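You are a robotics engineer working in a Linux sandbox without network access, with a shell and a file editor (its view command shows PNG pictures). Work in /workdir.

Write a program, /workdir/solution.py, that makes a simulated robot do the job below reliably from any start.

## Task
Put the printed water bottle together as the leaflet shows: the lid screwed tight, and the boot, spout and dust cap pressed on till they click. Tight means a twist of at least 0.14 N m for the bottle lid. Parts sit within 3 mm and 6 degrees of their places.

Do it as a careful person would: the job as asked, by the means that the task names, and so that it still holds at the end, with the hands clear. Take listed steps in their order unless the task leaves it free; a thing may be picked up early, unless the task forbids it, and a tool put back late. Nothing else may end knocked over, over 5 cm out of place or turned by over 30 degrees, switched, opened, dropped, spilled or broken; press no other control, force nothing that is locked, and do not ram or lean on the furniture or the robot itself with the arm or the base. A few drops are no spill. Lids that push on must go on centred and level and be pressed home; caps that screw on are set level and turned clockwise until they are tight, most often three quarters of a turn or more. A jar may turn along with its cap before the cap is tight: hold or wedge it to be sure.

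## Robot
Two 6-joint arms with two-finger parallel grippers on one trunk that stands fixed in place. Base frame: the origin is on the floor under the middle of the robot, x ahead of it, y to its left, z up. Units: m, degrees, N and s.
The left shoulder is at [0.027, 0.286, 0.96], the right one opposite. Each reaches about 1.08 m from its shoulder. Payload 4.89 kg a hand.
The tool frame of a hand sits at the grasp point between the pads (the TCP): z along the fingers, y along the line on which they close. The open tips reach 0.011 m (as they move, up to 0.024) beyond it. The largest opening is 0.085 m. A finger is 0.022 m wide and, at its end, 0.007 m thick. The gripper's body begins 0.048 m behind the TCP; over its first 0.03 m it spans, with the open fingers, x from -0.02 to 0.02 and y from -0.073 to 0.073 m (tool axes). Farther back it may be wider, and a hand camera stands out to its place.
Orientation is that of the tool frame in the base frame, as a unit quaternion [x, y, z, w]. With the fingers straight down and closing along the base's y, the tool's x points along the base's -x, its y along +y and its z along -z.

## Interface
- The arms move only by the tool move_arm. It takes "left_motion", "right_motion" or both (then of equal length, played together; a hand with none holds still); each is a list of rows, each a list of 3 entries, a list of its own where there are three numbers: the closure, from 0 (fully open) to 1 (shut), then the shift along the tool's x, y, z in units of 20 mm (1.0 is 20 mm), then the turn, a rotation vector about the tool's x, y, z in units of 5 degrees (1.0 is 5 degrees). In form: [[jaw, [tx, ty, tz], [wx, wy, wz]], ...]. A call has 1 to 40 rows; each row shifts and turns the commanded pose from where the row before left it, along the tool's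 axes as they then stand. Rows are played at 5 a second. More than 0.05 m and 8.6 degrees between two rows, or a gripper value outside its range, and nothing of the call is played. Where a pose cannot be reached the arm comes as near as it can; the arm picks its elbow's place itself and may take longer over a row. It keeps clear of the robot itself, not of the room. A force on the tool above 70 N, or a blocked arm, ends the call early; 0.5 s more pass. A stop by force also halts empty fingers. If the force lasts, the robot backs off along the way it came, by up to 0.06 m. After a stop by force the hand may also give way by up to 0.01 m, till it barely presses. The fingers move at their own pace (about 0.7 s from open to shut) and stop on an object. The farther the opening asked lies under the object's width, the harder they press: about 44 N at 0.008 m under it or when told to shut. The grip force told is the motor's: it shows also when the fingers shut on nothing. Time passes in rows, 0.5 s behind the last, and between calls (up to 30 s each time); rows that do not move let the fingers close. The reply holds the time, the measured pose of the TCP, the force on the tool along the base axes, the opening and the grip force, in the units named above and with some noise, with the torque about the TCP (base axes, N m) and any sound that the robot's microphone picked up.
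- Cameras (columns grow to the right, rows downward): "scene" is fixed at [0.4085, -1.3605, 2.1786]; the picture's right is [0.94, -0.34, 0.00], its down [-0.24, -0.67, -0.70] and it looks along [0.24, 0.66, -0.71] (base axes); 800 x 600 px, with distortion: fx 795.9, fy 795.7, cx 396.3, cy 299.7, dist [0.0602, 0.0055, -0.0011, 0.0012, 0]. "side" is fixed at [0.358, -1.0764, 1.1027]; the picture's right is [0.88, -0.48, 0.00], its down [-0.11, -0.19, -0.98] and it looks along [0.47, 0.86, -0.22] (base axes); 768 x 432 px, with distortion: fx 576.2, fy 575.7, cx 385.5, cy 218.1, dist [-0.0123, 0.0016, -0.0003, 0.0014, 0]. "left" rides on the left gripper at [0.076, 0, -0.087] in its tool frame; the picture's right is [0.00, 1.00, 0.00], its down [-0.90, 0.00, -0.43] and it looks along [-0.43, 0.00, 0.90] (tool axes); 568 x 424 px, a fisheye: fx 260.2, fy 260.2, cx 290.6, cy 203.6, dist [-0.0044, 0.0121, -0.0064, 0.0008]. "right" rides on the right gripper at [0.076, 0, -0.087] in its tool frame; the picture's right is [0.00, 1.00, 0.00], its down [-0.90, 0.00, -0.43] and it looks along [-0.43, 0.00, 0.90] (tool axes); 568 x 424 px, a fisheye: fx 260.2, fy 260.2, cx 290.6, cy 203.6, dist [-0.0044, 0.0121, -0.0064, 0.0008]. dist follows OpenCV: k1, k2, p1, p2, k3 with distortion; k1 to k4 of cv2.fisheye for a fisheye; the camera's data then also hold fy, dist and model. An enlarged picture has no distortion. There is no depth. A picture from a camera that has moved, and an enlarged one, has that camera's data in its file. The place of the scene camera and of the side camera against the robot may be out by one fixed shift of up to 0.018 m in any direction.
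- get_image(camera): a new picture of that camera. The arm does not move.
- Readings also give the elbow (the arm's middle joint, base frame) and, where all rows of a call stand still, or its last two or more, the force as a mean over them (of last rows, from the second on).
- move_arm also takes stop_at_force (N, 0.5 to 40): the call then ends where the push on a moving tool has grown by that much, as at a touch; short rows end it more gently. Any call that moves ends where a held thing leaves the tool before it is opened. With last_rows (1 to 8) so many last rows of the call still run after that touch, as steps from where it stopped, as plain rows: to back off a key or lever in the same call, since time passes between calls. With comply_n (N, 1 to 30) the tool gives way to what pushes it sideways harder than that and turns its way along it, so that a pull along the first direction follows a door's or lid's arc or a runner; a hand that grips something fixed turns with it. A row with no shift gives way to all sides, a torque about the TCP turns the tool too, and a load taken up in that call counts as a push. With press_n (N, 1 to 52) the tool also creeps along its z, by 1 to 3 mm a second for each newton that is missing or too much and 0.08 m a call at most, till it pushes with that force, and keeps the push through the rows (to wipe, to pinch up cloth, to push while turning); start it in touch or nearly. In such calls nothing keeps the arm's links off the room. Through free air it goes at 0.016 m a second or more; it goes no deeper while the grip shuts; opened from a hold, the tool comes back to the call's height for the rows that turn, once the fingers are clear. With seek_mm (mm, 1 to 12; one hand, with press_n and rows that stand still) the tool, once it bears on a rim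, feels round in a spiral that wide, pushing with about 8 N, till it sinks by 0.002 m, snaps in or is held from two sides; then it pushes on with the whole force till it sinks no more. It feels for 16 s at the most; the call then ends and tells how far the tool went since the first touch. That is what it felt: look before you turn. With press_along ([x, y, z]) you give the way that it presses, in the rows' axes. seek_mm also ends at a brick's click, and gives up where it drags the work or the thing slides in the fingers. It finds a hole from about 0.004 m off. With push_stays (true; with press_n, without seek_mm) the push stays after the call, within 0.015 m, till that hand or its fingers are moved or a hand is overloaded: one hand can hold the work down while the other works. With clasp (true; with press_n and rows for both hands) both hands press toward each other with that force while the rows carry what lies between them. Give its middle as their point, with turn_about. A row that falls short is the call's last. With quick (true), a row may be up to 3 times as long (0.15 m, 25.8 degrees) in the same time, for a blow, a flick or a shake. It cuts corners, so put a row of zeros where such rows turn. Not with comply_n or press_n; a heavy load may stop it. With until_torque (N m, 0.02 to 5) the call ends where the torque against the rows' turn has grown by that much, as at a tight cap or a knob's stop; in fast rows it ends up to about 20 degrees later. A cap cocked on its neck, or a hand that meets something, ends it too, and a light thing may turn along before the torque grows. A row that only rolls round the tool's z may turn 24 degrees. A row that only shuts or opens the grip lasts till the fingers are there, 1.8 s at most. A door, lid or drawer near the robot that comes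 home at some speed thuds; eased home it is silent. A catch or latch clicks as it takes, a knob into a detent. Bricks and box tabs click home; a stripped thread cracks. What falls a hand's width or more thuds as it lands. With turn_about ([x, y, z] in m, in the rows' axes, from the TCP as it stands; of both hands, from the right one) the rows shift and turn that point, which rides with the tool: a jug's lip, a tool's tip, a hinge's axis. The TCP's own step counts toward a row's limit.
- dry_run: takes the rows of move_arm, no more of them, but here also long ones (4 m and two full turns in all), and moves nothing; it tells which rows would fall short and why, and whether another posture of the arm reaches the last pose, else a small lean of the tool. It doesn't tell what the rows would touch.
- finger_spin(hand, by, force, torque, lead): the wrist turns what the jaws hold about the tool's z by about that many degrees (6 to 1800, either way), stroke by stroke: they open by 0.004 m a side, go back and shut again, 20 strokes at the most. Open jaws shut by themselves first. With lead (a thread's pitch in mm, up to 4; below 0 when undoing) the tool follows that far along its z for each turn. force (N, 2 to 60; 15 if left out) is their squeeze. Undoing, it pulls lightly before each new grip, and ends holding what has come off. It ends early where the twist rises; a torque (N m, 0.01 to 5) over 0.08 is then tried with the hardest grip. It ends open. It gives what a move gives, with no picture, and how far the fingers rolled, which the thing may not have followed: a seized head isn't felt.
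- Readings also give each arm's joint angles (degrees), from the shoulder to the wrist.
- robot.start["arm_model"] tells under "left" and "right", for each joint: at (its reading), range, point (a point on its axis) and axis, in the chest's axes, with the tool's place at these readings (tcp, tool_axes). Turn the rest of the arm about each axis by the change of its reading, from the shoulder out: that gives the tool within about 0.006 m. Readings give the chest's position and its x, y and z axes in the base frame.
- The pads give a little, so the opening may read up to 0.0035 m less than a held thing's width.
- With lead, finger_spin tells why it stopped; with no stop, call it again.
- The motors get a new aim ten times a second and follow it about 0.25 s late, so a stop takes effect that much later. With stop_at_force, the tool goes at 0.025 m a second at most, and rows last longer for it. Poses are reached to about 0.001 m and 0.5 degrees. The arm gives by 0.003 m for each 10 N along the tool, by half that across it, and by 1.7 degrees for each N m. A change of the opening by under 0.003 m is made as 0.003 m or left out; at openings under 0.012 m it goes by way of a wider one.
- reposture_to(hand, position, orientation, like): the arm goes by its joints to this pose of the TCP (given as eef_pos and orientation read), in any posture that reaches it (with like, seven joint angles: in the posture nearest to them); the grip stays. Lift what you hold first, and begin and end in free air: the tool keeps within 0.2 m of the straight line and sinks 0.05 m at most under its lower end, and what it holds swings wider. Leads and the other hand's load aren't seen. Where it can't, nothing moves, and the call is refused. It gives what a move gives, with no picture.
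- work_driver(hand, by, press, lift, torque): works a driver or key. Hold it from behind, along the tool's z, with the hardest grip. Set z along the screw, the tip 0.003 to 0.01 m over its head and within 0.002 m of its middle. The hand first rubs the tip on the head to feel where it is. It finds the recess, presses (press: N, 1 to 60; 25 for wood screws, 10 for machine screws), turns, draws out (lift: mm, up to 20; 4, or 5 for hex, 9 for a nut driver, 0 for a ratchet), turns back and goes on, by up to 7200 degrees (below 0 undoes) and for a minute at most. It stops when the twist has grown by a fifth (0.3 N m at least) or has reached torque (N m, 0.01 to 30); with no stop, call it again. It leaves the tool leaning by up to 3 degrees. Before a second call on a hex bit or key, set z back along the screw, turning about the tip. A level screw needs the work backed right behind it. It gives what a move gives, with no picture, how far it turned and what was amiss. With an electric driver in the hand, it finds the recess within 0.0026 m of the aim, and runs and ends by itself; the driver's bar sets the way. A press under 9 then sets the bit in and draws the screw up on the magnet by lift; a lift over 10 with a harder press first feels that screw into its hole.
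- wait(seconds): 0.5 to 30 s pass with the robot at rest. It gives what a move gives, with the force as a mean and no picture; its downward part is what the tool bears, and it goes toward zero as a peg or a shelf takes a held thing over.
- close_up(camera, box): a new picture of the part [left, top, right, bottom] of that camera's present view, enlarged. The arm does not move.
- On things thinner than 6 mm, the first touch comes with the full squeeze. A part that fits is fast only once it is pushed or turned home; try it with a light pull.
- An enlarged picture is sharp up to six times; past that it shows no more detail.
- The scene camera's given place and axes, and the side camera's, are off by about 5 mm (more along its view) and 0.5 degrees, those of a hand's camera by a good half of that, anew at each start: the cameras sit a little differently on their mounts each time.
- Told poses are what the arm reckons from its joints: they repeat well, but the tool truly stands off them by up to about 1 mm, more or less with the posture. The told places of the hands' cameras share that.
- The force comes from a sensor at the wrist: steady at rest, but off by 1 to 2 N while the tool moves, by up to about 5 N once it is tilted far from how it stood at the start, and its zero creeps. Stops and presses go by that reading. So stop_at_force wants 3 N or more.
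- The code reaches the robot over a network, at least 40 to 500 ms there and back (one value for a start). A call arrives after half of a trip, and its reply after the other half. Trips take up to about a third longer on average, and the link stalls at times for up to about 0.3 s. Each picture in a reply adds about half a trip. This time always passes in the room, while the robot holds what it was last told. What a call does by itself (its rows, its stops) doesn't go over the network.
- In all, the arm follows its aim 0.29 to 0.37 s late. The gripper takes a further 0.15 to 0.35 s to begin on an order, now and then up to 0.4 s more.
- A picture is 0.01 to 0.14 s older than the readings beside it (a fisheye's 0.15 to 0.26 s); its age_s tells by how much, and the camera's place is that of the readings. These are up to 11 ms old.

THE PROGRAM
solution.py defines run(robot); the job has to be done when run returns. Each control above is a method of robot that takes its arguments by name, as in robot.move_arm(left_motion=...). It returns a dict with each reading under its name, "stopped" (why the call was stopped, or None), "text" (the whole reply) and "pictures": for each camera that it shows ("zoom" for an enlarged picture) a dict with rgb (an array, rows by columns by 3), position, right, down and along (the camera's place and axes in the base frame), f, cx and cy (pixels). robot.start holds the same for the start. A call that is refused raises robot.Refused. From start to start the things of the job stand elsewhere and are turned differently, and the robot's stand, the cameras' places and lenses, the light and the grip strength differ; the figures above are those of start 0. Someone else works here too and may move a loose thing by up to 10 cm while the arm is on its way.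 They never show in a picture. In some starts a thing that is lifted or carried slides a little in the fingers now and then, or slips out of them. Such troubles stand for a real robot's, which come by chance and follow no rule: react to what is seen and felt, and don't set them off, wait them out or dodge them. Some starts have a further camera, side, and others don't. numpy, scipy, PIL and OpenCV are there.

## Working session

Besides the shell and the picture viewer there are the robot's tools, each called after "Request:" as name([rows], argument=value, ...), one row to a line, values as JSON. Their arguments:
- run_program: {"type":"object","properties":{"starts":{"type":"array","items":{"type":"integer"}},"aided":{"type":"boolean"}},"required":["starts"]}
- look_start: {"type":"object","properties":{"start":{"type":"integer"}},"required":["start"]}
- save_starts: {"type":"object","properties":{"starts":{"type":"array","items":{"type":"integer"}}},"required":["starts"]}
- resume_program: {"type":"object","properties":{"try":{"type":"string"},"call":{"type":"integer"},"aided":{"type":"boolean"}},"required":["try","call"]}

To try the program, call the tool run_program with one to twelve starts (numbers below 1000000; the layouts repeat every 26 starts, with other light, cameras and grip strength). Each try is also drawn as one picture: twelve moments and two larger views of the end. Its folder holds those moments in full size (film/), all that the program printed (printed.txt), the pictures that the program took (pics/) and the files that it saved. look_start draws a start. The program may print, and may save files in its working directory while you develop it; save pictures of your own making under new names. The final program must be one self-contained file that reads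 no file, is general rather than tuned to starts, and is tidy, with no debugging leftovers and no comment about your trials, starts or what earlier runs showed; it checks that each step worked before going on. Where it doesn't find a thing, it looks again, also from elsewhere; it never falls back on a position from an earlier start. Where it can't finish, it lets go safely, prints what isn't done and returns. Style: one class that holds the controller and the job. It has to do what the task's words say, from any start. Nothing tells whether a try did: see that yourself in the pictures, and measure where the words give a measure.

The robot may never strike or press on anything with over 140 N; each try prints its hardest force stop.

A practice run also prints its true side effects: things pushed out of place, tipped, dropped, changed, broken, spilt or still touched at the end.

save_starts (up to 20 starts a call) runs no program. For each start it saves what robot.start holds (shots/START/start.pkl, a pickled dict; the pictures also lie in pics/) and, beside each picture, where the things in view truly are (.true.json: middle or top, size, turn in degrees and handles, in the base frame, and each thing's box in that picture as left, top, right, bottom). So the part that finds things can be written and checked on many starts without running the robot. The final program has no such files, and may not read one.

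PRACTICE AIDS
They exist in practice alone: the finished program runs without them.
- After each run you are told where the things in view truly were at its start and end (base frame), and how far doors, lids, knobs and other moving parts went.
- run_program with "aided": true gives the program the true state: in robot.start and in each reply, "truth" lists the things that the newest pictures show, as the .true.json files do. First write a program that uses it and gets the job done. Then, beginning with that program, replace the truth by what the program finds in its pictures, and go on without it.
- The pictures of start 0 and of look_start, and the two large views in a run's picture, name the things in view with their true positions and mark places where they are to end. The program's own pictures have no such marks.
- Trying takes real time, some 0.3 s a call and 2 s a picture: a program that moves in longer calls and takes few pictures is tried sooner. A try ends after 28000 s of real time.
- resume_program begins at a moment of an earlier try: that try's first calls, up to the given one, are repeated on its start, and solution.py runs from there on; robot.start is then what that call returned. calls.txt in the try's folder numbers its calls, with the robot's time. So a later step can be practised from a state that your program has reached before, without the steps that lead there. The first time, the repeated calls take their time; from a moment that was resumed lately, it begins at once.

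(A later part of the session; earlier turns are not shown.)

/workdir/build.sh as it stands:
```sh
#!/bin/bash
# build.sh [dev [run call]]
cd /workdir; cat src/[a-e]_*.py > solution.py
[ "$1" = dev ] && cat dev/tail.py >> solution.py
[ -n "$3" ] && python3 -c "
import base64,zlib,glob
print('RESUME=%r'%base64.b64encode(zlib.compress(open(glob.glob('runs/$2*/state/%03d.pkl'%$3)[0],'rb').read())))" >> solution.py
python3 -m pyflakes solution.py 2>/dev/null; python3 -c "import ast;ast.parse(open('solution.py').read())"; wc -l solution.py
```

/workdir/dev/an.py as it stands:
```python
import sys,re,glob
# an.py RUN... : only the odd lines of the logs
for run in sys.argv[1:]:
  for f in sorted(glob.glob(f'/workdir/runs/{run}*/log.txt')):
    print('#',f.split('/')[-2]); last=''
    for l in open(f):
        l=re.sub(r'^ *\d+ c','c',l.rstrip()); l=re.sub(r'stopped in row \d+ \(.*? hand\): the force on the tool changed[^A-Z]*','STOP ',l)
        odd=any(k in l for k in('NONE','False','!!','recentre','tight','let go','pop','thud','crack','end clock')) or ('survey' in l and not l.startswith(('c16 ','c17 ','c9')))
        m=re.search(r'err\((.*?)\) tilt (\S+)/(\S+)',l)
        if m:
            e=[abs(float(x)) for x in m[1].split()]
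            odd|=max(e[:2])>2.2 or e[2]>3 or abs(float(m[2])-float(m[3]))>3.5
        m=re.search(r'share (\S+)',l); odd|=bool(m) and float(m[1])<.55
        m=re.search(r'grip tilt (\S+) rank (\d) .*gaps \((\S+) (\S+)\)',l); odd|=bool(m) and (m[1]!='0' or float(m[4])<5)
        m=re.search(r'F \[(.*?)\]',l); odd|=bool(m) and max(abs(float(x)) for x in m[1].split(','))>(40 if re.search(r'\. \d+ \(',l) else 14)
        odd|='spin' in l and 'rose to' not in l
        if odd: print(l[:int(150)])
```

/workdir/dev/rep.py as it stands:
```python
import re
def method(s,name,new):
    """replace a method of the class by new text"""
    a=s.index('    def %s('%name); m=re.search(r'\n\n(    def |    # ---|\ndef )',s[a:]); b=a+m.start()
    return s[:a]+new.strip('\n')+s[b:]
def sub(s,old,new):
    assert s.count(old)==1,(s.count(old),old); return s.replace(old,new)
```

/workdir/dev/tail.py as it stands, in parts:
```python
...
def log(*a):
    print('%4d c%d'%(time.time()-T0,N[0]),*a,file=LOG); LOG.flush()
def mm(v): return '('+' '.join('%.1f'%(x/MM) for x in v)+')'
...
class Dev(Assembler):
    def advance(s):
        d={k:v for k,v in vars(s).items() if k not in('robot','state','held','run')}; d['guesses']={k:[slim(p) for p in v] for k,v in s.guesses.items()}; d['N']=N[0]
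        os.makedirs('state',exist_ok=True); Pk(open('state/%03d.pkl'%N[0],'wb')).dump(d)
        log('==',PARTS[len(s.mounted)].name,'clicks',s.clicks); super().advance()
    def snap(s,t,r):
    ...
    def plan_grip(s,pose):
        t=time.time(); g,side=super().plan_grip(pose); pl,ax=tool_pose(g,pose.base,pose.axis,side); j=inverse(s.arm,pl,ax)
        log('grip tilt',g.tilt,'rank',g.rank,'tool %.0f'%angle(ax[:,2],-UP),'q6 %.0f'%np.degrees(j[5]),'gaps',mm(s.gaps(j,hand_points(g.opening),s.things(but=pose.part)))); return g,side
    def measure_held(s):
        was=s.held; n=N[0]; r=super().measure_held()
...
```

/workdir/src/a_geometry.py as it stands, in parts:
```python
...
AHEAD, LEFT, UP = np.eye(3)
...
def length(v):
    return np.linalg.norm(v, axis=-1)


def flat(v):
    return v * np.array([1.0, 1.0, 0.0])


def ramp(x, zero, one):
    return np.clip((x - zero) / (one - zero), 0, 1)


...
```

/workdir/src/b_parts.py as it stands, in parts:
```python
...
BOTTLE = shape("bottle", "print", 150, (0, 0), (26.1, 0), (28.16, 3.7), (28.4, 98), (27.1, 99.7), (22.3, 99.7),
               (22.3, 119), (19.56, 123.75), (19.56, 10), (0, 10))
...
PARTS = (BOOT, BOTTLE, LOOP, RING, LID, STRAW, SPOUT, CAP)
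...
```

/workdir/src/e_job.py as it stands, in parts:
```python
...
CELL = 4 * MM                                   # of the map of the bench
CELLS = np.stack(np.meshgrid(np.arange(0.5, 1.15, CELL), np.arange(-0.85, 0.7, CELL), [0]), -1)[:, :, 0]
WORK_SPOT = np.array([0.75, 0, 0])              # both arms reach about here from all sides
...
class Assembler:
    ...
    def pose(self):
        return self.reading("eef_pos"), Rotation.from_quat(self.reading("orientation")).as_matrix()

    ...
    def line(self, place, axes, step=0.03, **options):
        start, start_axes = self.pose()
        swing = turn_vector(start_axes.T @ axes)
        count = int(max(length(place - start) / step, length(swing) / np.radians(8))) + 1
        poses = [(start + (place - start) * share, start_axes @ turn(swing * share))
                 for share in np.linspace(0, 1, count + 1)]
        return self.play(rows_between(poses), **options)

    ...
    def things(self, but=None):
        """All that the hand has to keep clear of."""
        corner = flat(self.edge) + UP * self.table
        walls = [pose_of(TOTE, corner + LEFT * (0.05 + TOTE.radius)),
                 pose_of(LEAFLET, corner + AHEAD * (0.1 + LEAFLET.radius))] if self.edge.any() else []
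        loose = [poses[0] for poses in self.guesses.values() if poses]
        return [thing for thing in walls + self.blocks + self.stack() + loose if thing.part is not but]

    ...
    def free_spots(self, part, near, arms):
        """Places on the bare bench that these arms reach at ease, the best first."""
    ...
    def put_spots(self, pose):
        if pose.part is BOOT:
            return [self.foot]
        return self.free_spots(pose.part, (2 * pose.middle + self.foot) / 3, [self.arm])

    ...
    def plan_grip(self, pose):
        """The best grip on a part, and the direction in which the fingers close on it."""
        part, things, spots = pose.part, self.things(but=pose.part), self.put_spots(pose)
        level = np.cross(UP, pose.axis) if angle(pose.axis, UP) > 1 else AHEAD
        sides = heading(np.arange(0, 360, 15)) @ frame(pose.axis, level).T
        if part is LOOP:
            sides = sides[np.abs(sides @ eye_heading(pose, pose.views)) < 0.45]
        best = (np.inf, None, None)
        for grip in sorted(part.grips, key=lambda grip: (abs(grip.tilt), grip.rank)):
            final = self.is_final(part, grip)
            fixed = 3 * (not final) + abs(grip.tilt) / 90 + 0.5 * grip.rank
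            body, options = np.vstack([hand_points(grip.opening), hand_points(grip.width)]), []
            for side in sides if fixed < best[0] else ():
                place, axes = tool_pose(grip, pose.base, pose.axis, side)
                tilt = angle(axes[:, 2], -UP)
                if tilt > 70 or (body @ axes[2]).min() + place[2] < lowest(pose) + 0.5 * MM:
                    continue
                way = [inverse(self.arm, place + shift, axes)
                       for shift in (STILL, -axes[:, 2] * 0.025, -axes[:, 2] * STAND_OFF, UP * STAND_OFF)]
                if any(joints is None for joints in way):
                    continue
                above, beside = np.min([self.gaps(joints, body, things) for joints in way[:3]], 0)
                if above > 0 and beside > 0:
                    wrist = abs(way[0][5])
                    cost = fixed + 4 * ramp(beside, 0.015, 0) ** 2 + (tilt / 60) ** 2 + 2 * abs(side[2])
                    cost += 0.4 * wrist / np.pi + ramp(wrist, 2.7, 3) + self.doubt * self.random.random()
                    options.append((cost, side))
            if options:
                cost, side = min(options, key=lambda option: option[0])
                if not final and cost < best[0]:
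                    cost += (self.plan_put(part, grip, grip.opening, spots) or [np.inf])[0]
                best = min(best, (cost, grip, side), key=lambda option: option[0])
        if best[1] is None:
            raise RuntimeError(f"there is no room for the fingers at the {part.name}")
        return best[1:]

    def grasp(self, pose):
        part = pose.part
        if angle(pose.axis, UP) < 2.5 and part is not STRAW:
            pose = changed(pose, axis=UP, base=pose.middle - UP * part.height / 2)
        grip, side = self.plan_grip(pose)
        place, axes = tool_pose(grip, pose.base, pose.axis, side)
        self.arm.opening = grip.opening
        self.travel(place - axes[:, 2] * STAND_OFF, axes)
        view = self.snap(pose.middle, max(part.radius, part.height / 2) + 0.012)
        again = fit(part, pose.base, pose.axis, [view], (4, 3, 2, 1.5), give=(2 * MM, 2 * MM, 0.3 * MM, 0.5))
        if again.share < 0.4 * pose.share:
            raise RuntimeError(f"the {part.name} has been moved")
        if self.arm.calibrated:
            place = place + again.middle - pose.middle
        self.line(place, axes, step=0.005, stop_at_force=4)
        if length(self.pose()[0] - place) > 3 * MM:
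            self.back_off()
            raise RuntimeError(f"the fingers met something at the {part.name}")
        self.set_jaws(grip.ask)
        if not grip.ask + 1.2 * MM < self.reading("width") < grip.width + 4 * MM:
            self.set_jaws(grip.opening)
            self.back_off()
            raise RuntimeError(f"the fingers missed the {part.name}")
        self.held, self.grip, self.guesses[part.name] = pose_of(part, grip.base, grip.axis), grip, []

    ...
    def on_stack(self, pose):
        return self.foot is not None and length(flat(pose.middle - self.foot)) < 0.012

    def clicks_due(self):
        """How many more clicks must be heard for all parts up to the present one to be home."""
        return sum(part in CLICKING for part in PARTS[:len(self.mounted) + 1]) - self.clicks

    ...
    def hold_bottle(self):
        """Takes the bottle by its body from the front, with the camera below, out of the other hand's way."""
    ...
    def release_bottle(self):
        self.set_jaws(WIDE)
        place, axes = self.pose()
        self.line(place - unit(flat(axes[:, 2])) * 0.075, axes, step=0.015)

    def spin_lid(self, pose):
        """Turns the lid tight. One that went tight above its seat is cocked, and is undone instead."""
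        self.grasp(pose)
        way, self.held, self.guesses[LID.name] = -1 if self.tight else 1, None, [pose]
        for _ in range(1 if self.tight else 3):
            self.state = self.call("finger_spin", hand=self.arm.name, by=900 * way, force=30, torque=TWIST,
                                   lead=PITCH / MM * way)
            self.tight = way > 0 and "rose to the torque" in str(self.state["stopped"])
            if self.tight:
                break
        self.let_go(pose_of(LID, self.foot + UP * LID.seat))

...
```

View /workdir/runs/043_start0/film.png

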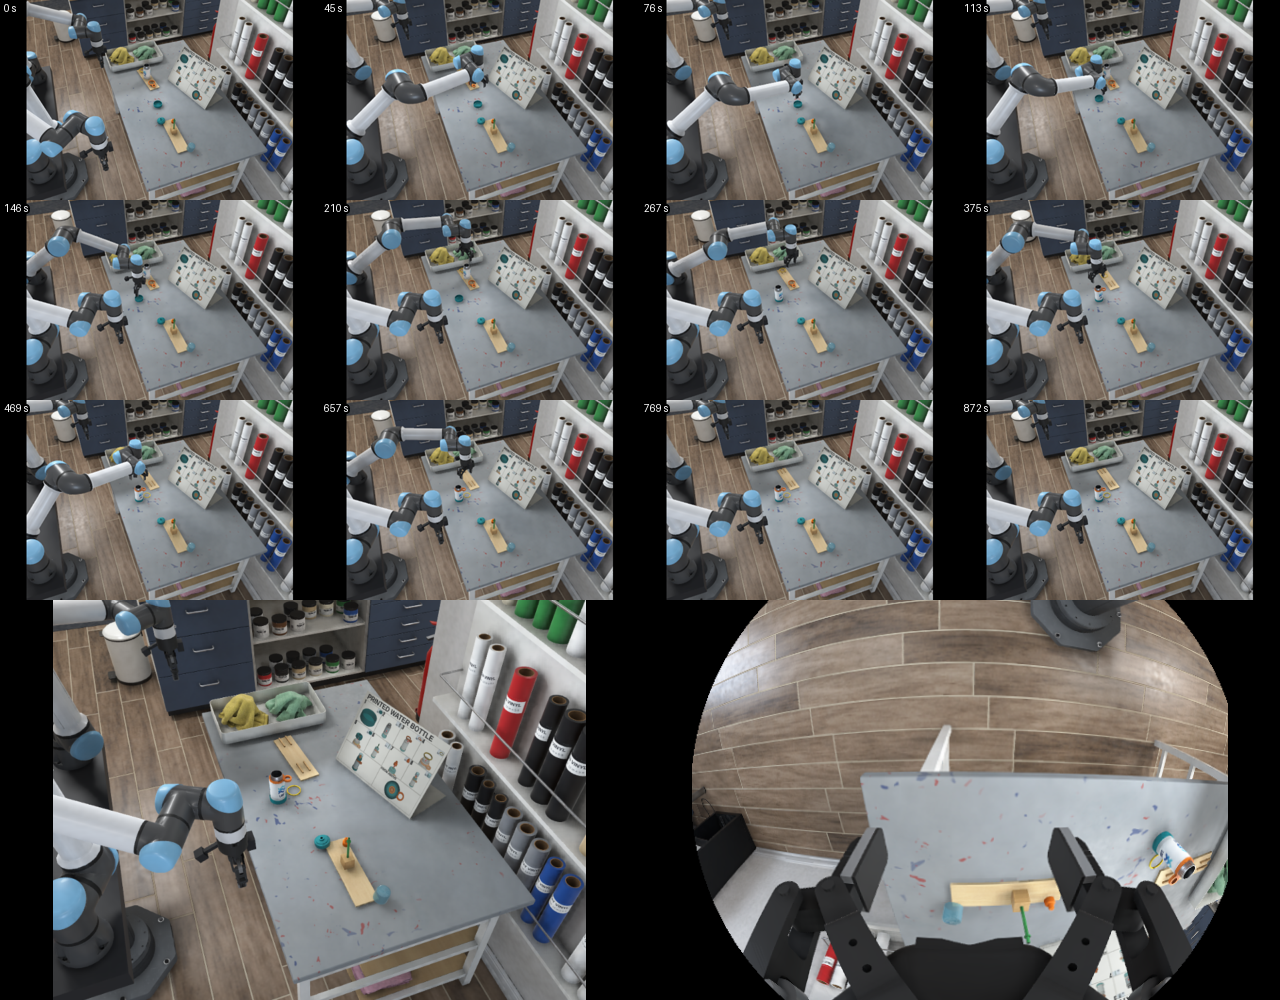

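```bash
cd /workdir; python3 dev/an.py 043_start29 043_start35 043_start9 | grep -v "look boot"; grep -B6 "boot slipped" runs/043_start35/log.txt | cut -c1-160 | grep -v "=="; grep -B4 "missed the seal" runs/043_start9/log.txt | cut -c1-160
```

```text
# 043_start29
c101 grip tilt -60 rank 0 tool 31 q6 -60 gaps (12.1 17.5)
c112 let go lean 0 drop 0.4
c285 look straw right OK 2 (750.6 0.6 833.5) share 0.75 err(2.6 2.6 -0.5) tilt 3.9/0 vs seat (4.2 5.6 0.5)
c328 !! the dust cap slipped out of the fingers; trying again
c336 look dust cap right NONE 2 (832.6 -82.8 761.4) share 0.00 err(113.6 12.2 0.4) tilt 0.0/180
c341 grip tilt 135 rank 0 tool 45 q6 14 gaps (7.2 17.8)
c348 held share 0.86 sunk -0.1 off grip (1.3 0.2 -1.3) 5.0 deg w 46.0 err(1.0 -0.2 -0.0) tilt 174.8/180
c352 let go lean 90 drop 0.5
c358 grip tilt -75 rank 0 tool 15 q6 -66 gaps (12.7 18.5)
c369 let go lean 24 drop 0.4
c407 !! The bottle is put together.
c408 end clock 975.9
# 043_start35
c35 stand-off share 0.94 err(2.6 2.3 1.1) tilt 0.0/0 w 3.2
c37 !! the boot slipped out of the fingers; trying again
c42 recentre
c52 stand-off share 0.96 err(1.4 3.0 0.9) tilt 0.2/0 w 3.6
c54 !! the boot slipped out of the fingers; trying again
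c106 survey bottle 0.80/0.42/0.24; loop 0.62; ring 0.73/0.34; lid 0.77; straw 0.59; spout 0.90; cap 0.78/0.66;
c115 grip tilt 45 rank 2 tool 47 q6 34 gaps (17.0 9.7)
c120 stand-off share 0.74 err(-2.8 -0.6 -0.2) tilt 90.1/90 w 56.0
c122 held share 0.42 sunk 0.0 off grip (-1.5 -0.8 5.1) 1.6 deg w 56.0 err(1.7 -0.4 -1.7) tilt 88.9/90
c125 let go lean 0 drop 3.3
c173 !! the carry loop slipped out of the fingers; trying again
c239 grip tilt -15 rank 0 tool 1 q6 -44 gaps (13.2 18.7)
c249 let go lean 0 drop -0.9
c337 grip tilt -60 rank 0 tool 51 q6 55 gaps (1.9 97.4)
c344 !! the spout slipped out of the fingers; trying again
c352 recentre
c356 grip tilt -105 rank 1 tool 6 q6 -7 gaps (2.3 81.9)
c366 let go lean 90 drop 0.5
c372 grip tilt -45 rank 1 tool 44 q6 -128 gaps (2.5 12.6)
c382 let go lean 0 drop 2.5
c411    . 38 (747.3 -6.6 901.1) F [-4.9, -2.6, 37.1] w 26.4  snap, pop
c412    . 50 (747.7 -6.4 901.1) F [-3.9, -2.4, 50.0] w 26.4
c453 !! The bottle is put together.
c454 end clock 1237.3
# 043_start9
c35 stand-off share 0.96 err(-2.5 -0.6 1.0) tilt 0.0/0 w 3.1
c101 grip tilt 45 rank 2 tool 47 q6 34 gaps (17.2 9.7)
c108 held share 0.48 sunk -0.1 off grip (-1.8 0.4 1.0) 0.3 deg w 56.0 err(1.4 1.3 0.1) tilt 90.6/90
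c111 let go lean 0 drop -2.0
c185 stand-off share 0.96 err(-5.0 -1.9 1.7) tilt 3.0/0 w 19.9
c185 !! the fingers missed the sealing ring; trying again
c222 grip tilt -15 rank 0 tool 1 q6 -47 gaps (5.2 13.8)
c232 let go lean 0 drop -1.3
c321 look straw right OK 2 (751.2 -1.7 833.2) share 0.70 err(5.2 -1.7 -0.8) tilt 5.6/0 vs seat (10.8 -2.9 -0.1)
c325 grip tilt -60 rank 0 tool 51 q6 54 gaps (3.0 97.3)
c335 let go lean 25 drop -1.1
c397    . 38 (747.1 0.2 894.5) F [-3.0, 1.8, 35.9] w 48.7  snap, pop
c398    . 50 (747.6 0.2 894.1) F [-4.3, -0.1, 50.2] w 48.7
c407 !! The bottle is put together.
c408 end clock 924.5
  82 c30 look boot right OK 2 (878.4 -35.4 751.0) share 0.98 err(0.4 -0.4 1.0) tilt 0.1/0 
  82 c30 grip tilt 0 rank 0 tool 0 q6 4 gaps (9.4 61.9)
  95 c35 stand-off share 0.94 err(2.6 2.3 1.1) tilt 0.0/0 w 3.2
  99 c36 put_down
  99 c36 carry 14 rows  0.1s 25 25 25 26 26 26 26 26 26 26 26 25 25 25
 103 c37    .  (763.6 21.5 797.9) F [-0.5, 0.0, -0.2] w 0.0 stopped in row 12 (right hand): the held thing left the tool; the commanded 
 103 c37 !! the boot slipped out of the fingers; trying again
--
 119 c42 recentre
 132 c47 look boot right OK 2 (809.2 -7.3 751.0) share 0.99 err(0.2 -0.3 1.0) tilt 0.1/0 
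 133 c47 grip tilt 0 rank 0 tool 0 q6 3 gaps (9.3 92.0)
 146 c52 stand-off share 0.96 err(1.4 3.0 0.9) tilt 0.2/0 w 3.6
 149 c53 put_down
 154 c54    .  (763.0 -27.9 797.7) F [0.2, 0.4, -0.1] w 0.0 stopped in row 10 (right hand): the held thing left the tool; the commanded 
 154 c54 !! the boot slipped out of the fingers; trying again
 397 c174 == sealing ring clicks 1
 404 c178 look sealing ring left OK 2 (883.9 348.1 759.8) share 0.95 err(-0.1 0.1 1.8) tilt 3.4/0 
 404 c178 grip tilt 0 rank 0 tool 3 q6 4 gaps (9.9 18.6)
 420 c185 stand-off share 0.96 err(-5.0 -1.9 1.7) tilt 3.0/0 w 19.9
 420 c185 !! the fingers missed the sealing ring; trying again
```

```bash
cd /workdir; grep -A32 "c40[3] " runs/043_start35/log.txt | cut -c1-170 | head -48; echo; grep -A22 " c389 " runs/043_start9/log.txt | cut -c1-170| head -30; grep -c "pop" runs/03[3-9]*/log.txt runs/04*/log.txt | grep -v ":0"
```

```text
runs/036_start12/log.txt:1
runs/043_start35/log.txt:1
runs/043_start9/log.txt:1
```

```bash
cd /workdir; for r in 043_start35 043_start9 036_start12; do echo $r; grep -B6 -A9 "pop" runs/$r/log.txt | cut -c1-150; done; grep -h "snap" runs/042*/log.txt runs/043_start29/log.txt | cut -c1-100
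```

```text
043_start35
1319 c402 aim share 0.84 moved (0.1 -0.4 0.0) err(0.3 -0.6 -0.7) tilt 0.0/0
1333 c407    .  (746.1 -7.4 910.1) F [0.9, 0.0, 1.0] w 26.4 stopped in row 6 (right hand): the force on the tool changed by as much as  
1337 c408    .  (746.2 -7.4 910.1) F [0.4, 0.0, 0.3] w 26.4 stopped in row 3 (right hand): the force on the tool changed by as much as  
1337 c408 lower True (-0.5 0.0 143.3)
1343 c409    . 14 (747.2 -7.3 904.1) F [-0.5, -0.4, 9.8] w 26.4  
1350 c410    . 26 (747.2 -7.1 903.8) F [-0.5, -0.2, 24.5] w 26.4  
1359 c411    . 38 (747.3 -6.6 901.1) F [-4.9, -2.6, 37.1] w 26.4  snap, pop
1370 c412    . 50 (747.7 -6.4 901.1) F [-3.9, -2.4, 50.0] w 26.4  
1377 c413    . 2 (747.1 -6.6 901.2) F [1.7, 0.9, 3.5] w 26.4  
1381 c414    .  (746.8 -7.7 900.4) F [0.2, -0.1, 0.4] w 42.4  snap
1382 c415 == spout clicks 2
1391 c419 look spout right OK 2 (748.0 -6.2 892.8) share 0.95 err(0.0 -0.2 -0.2) tilt 0.2/0 vs seat (0.7 0.4 0.1)
1391 c419 == dust cap clicks 2
1400 c423 look dust cap right OK 2 (823.3 -288.5 765.7) share 0.82 err(0.3 -0.5 -1.3) tilt 13.0/13 
1400 c423 grip tilt 0 rank 0 tool 13 q6 3 gaps (10.1 17.2)
1416 c428 stand-off share 0.84 err(0.6 0.5 -0.8) tilt 12.7/14 w 46.8
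043_start9
1139 c391 aim share 0.87 moved (0.4 -0.1 0.0) err(0.8 -0.6 -0.3) tilt 0.0/0
1146 c393    .  (746.5 -1.1 907.7) F [0.1, 0.4, 1.1] w 48.7 stopped in row 6 (right hand): the force on the tool changed by as much as  
1149 c394    .  (746.6 -0.9 907.7) F [0.0, 0.9, 1.0] w 48.7 stopped in row 3 (right hand): the force on the tool changed by as much as  
1149 c394 lower True (0.4 0.5 135.3)
1154 c395    . 14 (746.9 -0.8 907.2) F [-1.6, -1.2, 15.0] w 48.7  
1159 c396    . 26 (747.5 -0.3 905.9) F [-2.0, -0.3, 26.4] w 49.3  
1165 c397    . 38 (747.1 0.2 894.5) F [-3.0, 1.8, 35.9] w 48.7  snap, pop
1171 c398    . 50 (747.6 0.2 894.1) F [-4.3, -0.1, 50.2] w 48.7  
1176 c399    . 2 (747.5 -0.0 894.2) F [1.5, 2.7, 3.1] w 48.7  
1179 c400    .  (746.7 -1.6 893.4) F [0.3, 0.5, 0.6] w 64.1  snap
1179 c401 == dust cap clicks 3
1191 c407 look dust cap right OK 2 (746.9 -1.3 895.2) share 0.84 err(-0.1 -0.3 0.2) tilt 0.2/0 vs seat (0.1 -0.6 0.3)
1191 c407 !! The bottle is put together.
1195 c408 end clock 924.5
036_start12
 926 c354 aim share 0.86 moved (-0.1 0.3 0.0) err(0.2 -0.0 -0.7) tilt 0.0/0
 933 c356    .  (750.2 -2.0 904.5) F [0.2, 0.5, 0.6] w 26.0 stopped in row 7 (right hand): the force on the tool changed by as much as  
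 936 c357    .  (750.2 -1.8 904.4) F [0.6, -0.2, 1.7] w 26.0 stopped in row 2 (right hand): the force on the tool changed by as much as  
 936 c357 lower True (0.3 0.3 137.8)
 941 c358    . 14 (750.2 -1.7 904.2) F [0.5, 0.0, 13.2] w 26.0  
 947 c359    . 26 (750.4 -1.5 904.1) F [-1.1, -0.9, 25.5] w 26.0  
 955 c360    . 38 (750.6 -1.5 901.1) F [-5.7, -3.5, 37.5] w 26.0  snap, pop
 963 c361    . 50 (751.0 -1.2 901.0) F [-5.1, -3.6, 49.9] w 26.0  
 968 c362    . 2 (750.8 -1.8 901.2) F [0.6, 2.1, 3.3] w 26.0  
 970 c363    .  (750.0 -2.1 899.5) F [0.0, 0.3, 0.0] w 42.5  snap
 971 c364 == spout clicks 2
 979 c368 look spout right OK 2 (751.1 -1.6 892.7) share 0.96 err(0.1 0.4 -0.3) tilt 0.1/0 vs seat (0.9 0.4 0.3)
 979 c368 == dust cap clicks 2
 987 c372 look dust cap right OK 2 (868.4 -403.7 769.1) share 0.77 err(1.4 0.3 0.1) tilt 3.9/0 
 987 c372 grip tilt 0 rank 0 tool 4 q6 -44 gaps (9.1 20.2)
 999 c377 stand-off share 0.75 err(0.3 -0.2 -0.6) tilt 3.4/2 w 46.4
 311 c140    . 26 (749.1 -11.7 866.2) F [-3.2, 1.2, 24.5] w 44.8  snap
1017 c332    . 38 (750.1 -10.9 932.9) F [-4.0, -1.6, 37.4] w 0.0  snap
1096 c365    . 26 (750.5 -11.0 902.6) F [-3.0, -0.6, 26.5] w 48.8  snap
 399 c187    . 26 (747.6 -4.5 866.6) F [-3.0, 2.1, 24.8] w 43.6  snap
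1186 c417    . 38 (742.1 -0.1 931.6) F [-2.6, -3.1, 37.4] w 0.0  snap
1259 c447    . 26 (741.6 -0.4 901.7) F [-0.5, 0.7, 25.5] w 47.5  snap
 301 c138    . 38 (724.8 -1.2 866.1) F [-5.4, 2.2, 36.4] w 44.6  snap
1010 c336    . 38 (717.6 2.3 931.5) F [-4.5, -3.1, 38.2] w 0.0  snap
1088 c368    . 26 (717.7 2.9 901.0) F [-1.7, -2.3, 27.2] w 47.2  snap
 343 c140    . 38 (748.2 -3.6 865.7) F [-6.8, 2.2, 37.3] w 44.9  snap
 335 c153    . 26 (748.6 -1.2 866.5) F [-3.6, 0.7, 24.8] w 44.9  snap
 985 c361    . 26 (751.0 -4.3 903.3) F [-1.4, -0.5, 23.8] w 27.5  snap
1060 c392    . 14 (750.6 -4.7 903.3) F [-1.2, 0.7, 13.3] w 47.5  snap
 340 c141    . 38 (748.7 -2.7 865.8) F [-5.6, 1.9, 37.0] w 43.7  snap
 990 c309    . 26 (749.4 -2.4 902.2) F [-5.0, -0.5, 25.7] w 27.3  snap
1224 c398    . 26 (749.4 -1.8 894.8) F [-0.8, 1.1, 16.9] w 47.2  snap
```

```bash
cd /workdir; python3 - <<'E'
import sys; sys.path.insert(0,'dev')
from rep import *
s=open('src/e_job.py').read()
s=sub(s,'''        """The best grip on a part, and the direction in which the fingers close on it."""
''','''        """The best grip on a part, and the direction in which the fingers close on it; None if there is no room.

        At a pinch the fingers may brush other things aside, but they keep well away from the bottle.
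        """
''')
s=sub(s,'''        best = (np.inf, None, None)
''','''        best, least = (np.inf, None, None), 0 if self.on_stack(pose) else 0.008 if self.by_stack(pose) else -0.01
''')
s=sub(s,'''                if above > 0 and beside > 0:
                    wrist = abs(way[0][5])
                    cost = fixed + 4 * ramp(beside, 0.015, 0) ** 2 + (tilt / 60) ** 2 + 2 * abs(side[2])
''','''                if above > 0 and beside > least:
                    wrist = abs(way[0][5])
                    cost = fixed + 4 * ramp(beside, 0.015, 0) ** 2 + 20 * ramp(beside, 0, -0.01)
                    cost += (tilt / 60) ** 2 + 2 * abs(side[2])
''')
s=sub(s,'''        if best[1] is None:
            raise RuntimeError(f"there is no room for the fingers at the {part.name}")
        return best[1:]''','''        return best[1:]''')
s=sub(s,'''        grip, side = self.plan_grip(pose)
''','''        grip, side = self.plan_grip(pose)
        if grip is None:
            if self.by_stack(pose):
                self.shift_stack()
            raise RuntimeError(f"there was no room for the fingers at the {part.name}")
''')
s=sub(s,'''    def clicks_due(self):''','''    def by_stack(self, pose):
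        return BOTTLE in self.mounted and 0.012 <= length(flat(pose.middle - self.foot)) < 0.14

    def clicks_due(self):''')
s=sub(s,'''    def spin_lid(self, pose):''','''    def shift_stack(self):
        """Slides the bottle to a free place, away from a part that has fallen beside it."""
        shift = self.free_spots(None, WORK_SPOT, self.arms)[0] - self.foot
        try:
            self.hold_bottle()
            place, axes = self.pose()
            self.line(place + shift, axes, step=0.008, rest=2)
            self.foot = self.foot + flat(self.pose()[0] - place)
        finally:
            self.release_bottle()

    def spin_lid(self, pose):''')
open('src/e_job.py','w').write(s)
t=open('dev/tail.py').read()
t=sub(t,'''g,side=super().plan_grip(pose); pl,ax''','''g,side=super().plan_grip(pose)
        if g is None: return g,side
        pl,ax''')
t=sub(t,"log('==',PARTS[len(s.mounted)].name,'clicks',s.clicks)","log('==',PARTS[len(s.mounted)].name,'clicks',s.clicks,mm(s.foot) if s.foot is not None else '')")
open('dev/tail.py','w').write(t)
E
ls runs/043_start0/state | tr '\n' ' '; ./build.sh dev 043_start0 235
```

```text
000.pkl 026.pkl 040.pkl 044.pkl 060.pkl 096.pkl 128.pkl 132.pkl 156.pkl 160.pkl 176.pkl 193.pkl 206.pkl 222.pkl 235.pkl 244.pkl 252.pkl 262.pkl 270.pkl 279.pkl 287.pkl 296.pkl 305.pkl 314.pkl 323.pkl 332.pkl 341.pkl 350.pkl 359.pkl 369.pkl 378.pkl 386.pkl 395.pkl 1503 solution.py
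```

Request:
resume_program(try="043_start0", call=235, aided=true)

```text
start 0: the program ran to its end; ended at 1130 s after 245 calls; force stops 0; side effects: none; picture: runs/044_start0/film.png
truly, at the start (base frame, m): bottle boot middle [0.86, -0.106, 0.75], turned -6.0 degrees; carry loop middle [0.891, 0.109, 0.76], turned -83.0 degrees; sealing ring middle [0.869, 0.297, 0.758], turned -83.0 degrees; drinking straw middle [0.873, -0.38, 0.815], turned -88.0 degrees; printed bottle middle [0.879, 0.21, 0.81], turned -83.0 degrees; bottle lid middle [0.827, -0.263, 0.758], turned -111.0 degrees; drinking spout middle [0.903, -0.298, 0.763], turned 81.0 degrees; dust cap middle [0.927, -0.537, 0.766], turned -15.0 degrees; bottle parts board middle [0.881, 0.196, 0.748], turned -83.0 degrees
truly, at the end (base frame, m): bottle boot middle [0.658, 0.136, 0.75], turned 9.0 degrees; carry loop middle [0.671, 0.129, 0.848], turned -29.0 degrees; sealing ring middle [0.659, 0.136, 0.854], turned 82.0 degrees; drinking straw middle [0.658, 0.136, 0.833], turned 13.0 degrees; printed bottle middle [0.658, 0.136, 0.806], turned -141.0 degrees; bottle lid middle [0.658, 0.136, 0.87], turned -29.0 degrees; drinking spout middle [0.658, 0.136, 0.893], turned -110.0 degrees; dust cap middle [0.658, 0.136, 0.895], turned 113.0 degrees; small yellow t-shirt middle [0.747, 0.508, 0.775], its own corners (two of the hem, then the upper outer ends) [[0.669, 0.501, 0.745], [0.741, 0.511, 0.745], [0.798, 0.407, 0.745], [0.693, 0.583, 0.745]], the middle of its top edge [0.832, 0.483, 0.749], 21% lying open
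there was no room for the fingers at the sealing ring; trying again
the spout slipped out of the fingers; trying again
the dust cap has been moved; trying again
done
```

```bash
cd /workdir; head -24 runs/044_start0/log.txt | cut -c1-150; grep -B5 -A3 "spout slipped" runs/044_start0/log.txt | cut -c1-150; grep -A12 "cap has been" runs/044_start0/log.txt | cut -c1-150
```

```text
 480 c236 == sealing ring clicks 1 (747.9 -2.4 740.8)
 492 c241 look sealing ring left OK 2 (817.0 18.1 742.3) share 0.99  
 513 c245 hold left (-11.2 6.2 86.1) w 55.3 [ 0.7  1.2 -2.4]
 530 c248 !! there was no room for the fingers at the sealing ring; trying again
 552 c253 look bottle left OK 2 (661.8 140.5 804.9) share 0.66  vs seat (-0.5 -1.0 -1.8)
 552 c253 == sealing ring clicks 1 (661.8 140.5 740.8)
 561 c257 look sealing ring left OK 2 (817.1 17.9 742.0) share 0.99  
 561 c257 grip tilt 0 rank 1 tool 0 q6 -13 gaps (1.1 40.9)
 574 c262 stand-off share 0.97 err(0.1 -0.1 -0.8) tilt 0.2/180 w 6.1
 578 c264 held share 0.96 sunk -1.2 off grip (-0.7 0.2 -1.2) 1.1 deg w 6.1 err(1.0 -0.1 -0.1) tilt 0.7/180
 579 c264 carry 19 rows  0.2s 25 30 36 43 49 55 60 65 65 77 89 101 113 125 129 133 137 140 143
 588 c266 carry 24 rows  0.1s 145 145 145 145 150 150 150 150 150 155 155 155
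 601 c270 held share 0.93 sunk -1.8 off grip (-1.0 -0.2 -1.8) 0.1 deg w 6.1 err(1.4 -0.0 0.4) tilt 1.1/179
 604 c271 aim share 0.98 moved (0.3 0.4 0.0) err(1.1 -0.1 0.2) tilt 0.0/0
 612 c274    .  (659.2 164.5 891.9) F [-0.1, 0.2, 1.5] w 6.1 stopped in row 6 (left hand): the force on the tool changed by as much as w 
 615 c275    .  (659.3 164.5 891.9) F [-0.2, 0.3, 1.5] w 6.1 stopped in row 3 (left hand): the force on the tool changed by as much as w 
 615 c275 lower True (0.5 -0.1 126.0)
 622 c277 == sealing ring clicks 1 (662.1 140.9 740.8)
 630 c281 look sealing ring left OK 2 (661.5 140.8 855.7) share 0.72 err(0.5 -0.2 0.7) tilt 1.5/180 vs seat (-0.6 -0.0 0.3)
 630 c281 == lid clicks 1 (661.5 140.8 740.8)
 641 c286 look lid right OK 2 (827.6 -263.3 758.4) share 0.79 err(0.6 -0.3 0.4) tilt 10.3/10 
 641 c286 grip tilt 0 rank 0 tool 10 q6 56 gaps (10.5 46.5)
 656 c291 stand-off share 0.65 err(0.9 -0.2 0.4) tilt 10.1/10 w 55.3
 660 c293 held share 0.74 sunk 0.2 off grip (0.6 -0.1 0.1) 0.7 deg w 55.3 err(1.0 -0.6 0.3) tilt 9.8/10
1161 c376 grip tilt 0 rank 0 tool 0 q6 14 gaps (3.4 14.6)
1176 c381 stand-off share 0.93 err(0.2 -0.5 -0.2) tilt 0.0/0 w 27.2
1181 c383 held share 0.90 sunk 0.0 off grip (0.0 -0.2 0.0) 0.2 deg w 27.2 err(0.7 -0.3 0.2) tilt 0.2/0
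1181 c383 carry 46 rows  0.4s 34 36 28 30 31 27 29 30 32 34 51 87 122 147 165 177
1190 c384    .  (822.3 -31.5 797.6) F [-0.4, 0.3, 0.5] w 13.7 stopped in row 23 (right hand): the held thing left the tool; the commanded 
1190 c384 !! the spout slipped out of the fingers; trying again
1204 c389 look lid left OK 2 (658.8 135.7 871.4) share 0.68 err(0.8 -0.3 0.4) tilt 0.3/0 vs seat (0.5 -0.2 -0.0)
1204 c389 == spout clicks 1 (658.8 135.7 740.8)
1220 c394 recentre
1357 c436 !! the dust cap has been moved; trying again
1368 c441 look lid left OK 2 (659.7 136.0 870.7) share 0.66 err(0.7 0.0 0.7) tilt 0.9/0 vs seat (-0.3 -0.1 -0.7)
1368 c441 == dust cap clicks 2 (659.7 136.0 740.8)
1380 c446 recentre
1389 c450 look dust cap right OK 2 (921.2 -603.4 762.3) share 0.63 err(0.2 -0.4 1.3) tilt 0.5/0 
1389 c450 grip tilt 0 rank 0 tool 0 q6 24 gaps (11.2 77.5)
1405 c455 stand-off share 0.62 err(0.2 -1.2 0.4) tilt 0.1/0 w 46.4
1410 c457 held share 0.74 sunk 1.8 off grip (-1.1 -0.3 1.8) 0.1 deg w 46.4 err(1.0 -1.4 -0.4) tilt 0.3/0
1410 c457 carry 74 rows  0.7s 24 35 35 80 68 38 31 26 26 34 94 147 181
1441 c460 carry 24 rows  0.1s 185 185 185 190 190 190 190 190 195 195 195 195
1455 c464 held share 0.63 sunk 1.7 off grip (-1.2 -0.1 1.7) 0.1 deg w 46.4 err(0.7 0.4 -0.8) tilt 0.3/1
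1458 c465 aim share 0.93 moved (-0.6 0.3 0.0) err(0.1 0.3 0.9) tilt 0.0/0
1467 c467    .  (659.1 135.2 907.5) F [-0.5, 0.0, 1.5] w 48.5 stopped in row 6 (right hand): the force on the tool changed by as much as  
```

View /workdir/runs/044_start0/film.png

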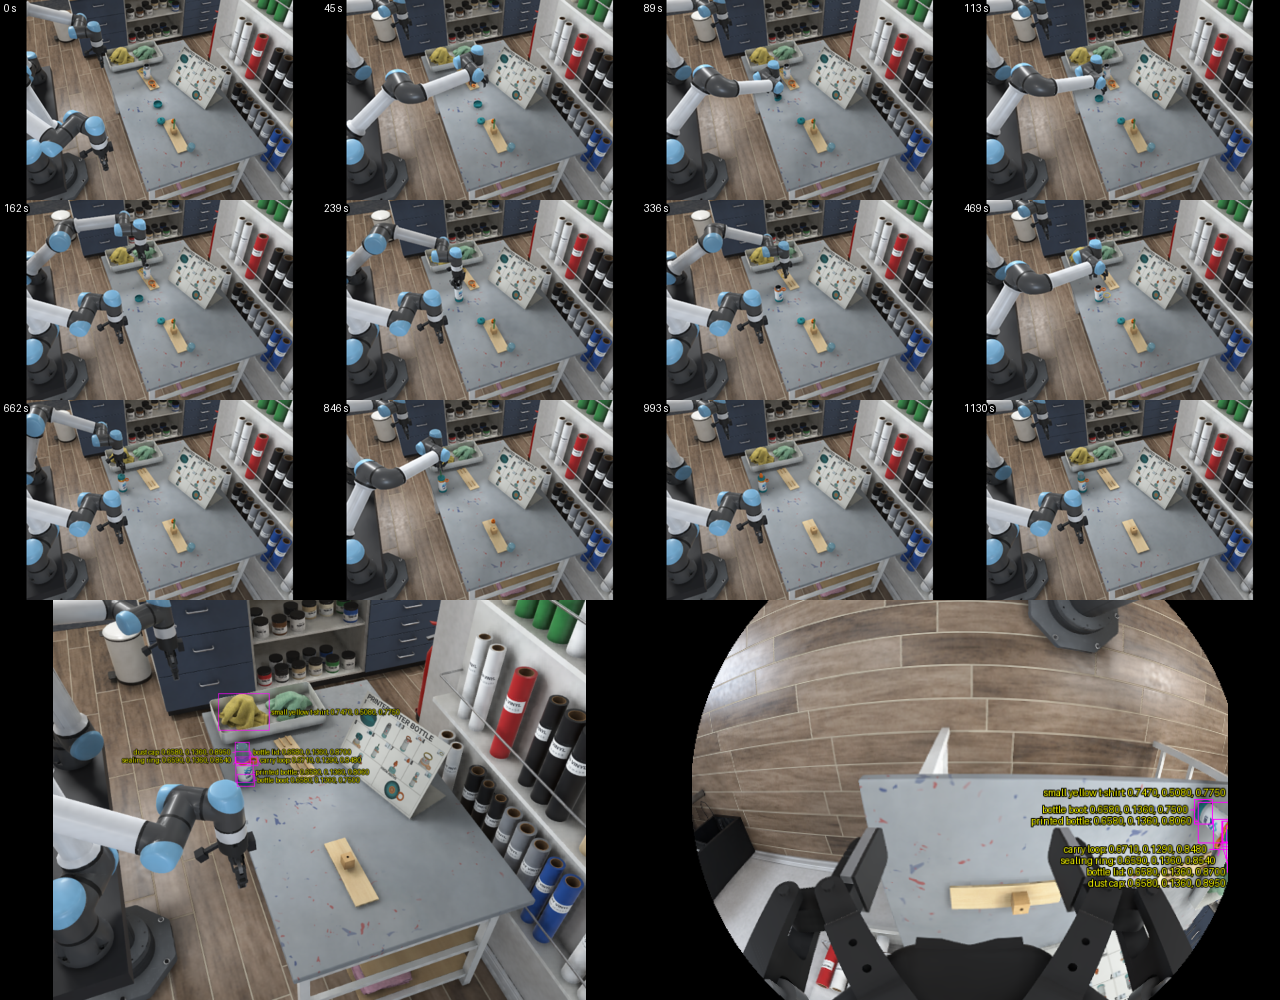

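```bash
cd /workdir; python3 - <<'E'
import sys; sys.path.insert(0,'dev')
from rep import *
s=open('src/e_job.py').read()
s=method(s,'free_spots','''
    def free_spots(self, part, near, arms, shun=None):
        """Places on the bare bench that these arms reach at ease, well away from a shunned one, the best first."""
        taken = self.boards | ~self.seen
        cells = CELLS + UP * self.table
        for thing in self.things(but=part):
            spread = thing.part.girth + thing.part.height / 2 * length(flat(thing.axis))
            taken |= (length(flat(cells - thing.middle)) < spread) & (not self.on_stack(thing))
        room = cv2.distanceTransform((~taken).astype(np.uint8), cv2.DIST_L2, 5) * CELL
        cost = length(flat(cells - near)) + 10 * np.maximum(0.085 - room, 0) + 10 * np.maximum(0.71 - cells[..., 0], 0)
        cost += 10 * np.maximum(np.max([length(flat(cells - arm.point[0])) for arm in arms], 0) - 0.82, 0)
        if shun is not None:
            cost += 10 * np.maximum(0.17 - length(flat(cells - shun)), 0)
        spots = []
        for _ in range(3):
            spots.append(cells[np.unravel_index(np.argmin(cost), cost.shape)])
            cost += length(cells - spots[-1]) < 0.06
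        return spots
''')
s=sub(s,"(2 * pose.middle + self.foot) / 3, [self.arm])","(2 * pose.middle + self.foot) / 3, [self.arm], shun=self.foot)")
s=sub(s,"self.shift_stack()","self.shift_stack(pose.middle)")
s=sub(s,"def shift_stack(self):","def shift_stack(self, fallen):")
s=sub(s,"shift = self.free_spots(None, WORK_SPOT, self.arms)[0] - self.foot","shift = self.free_spots(None, 2 * self.foot - fallen, self.arms, shun=fallen)[0] - self.foot")
open('src/e_job.py','w').write(s)
E
./build.sh dev
```

```text
1502 solution.py
```

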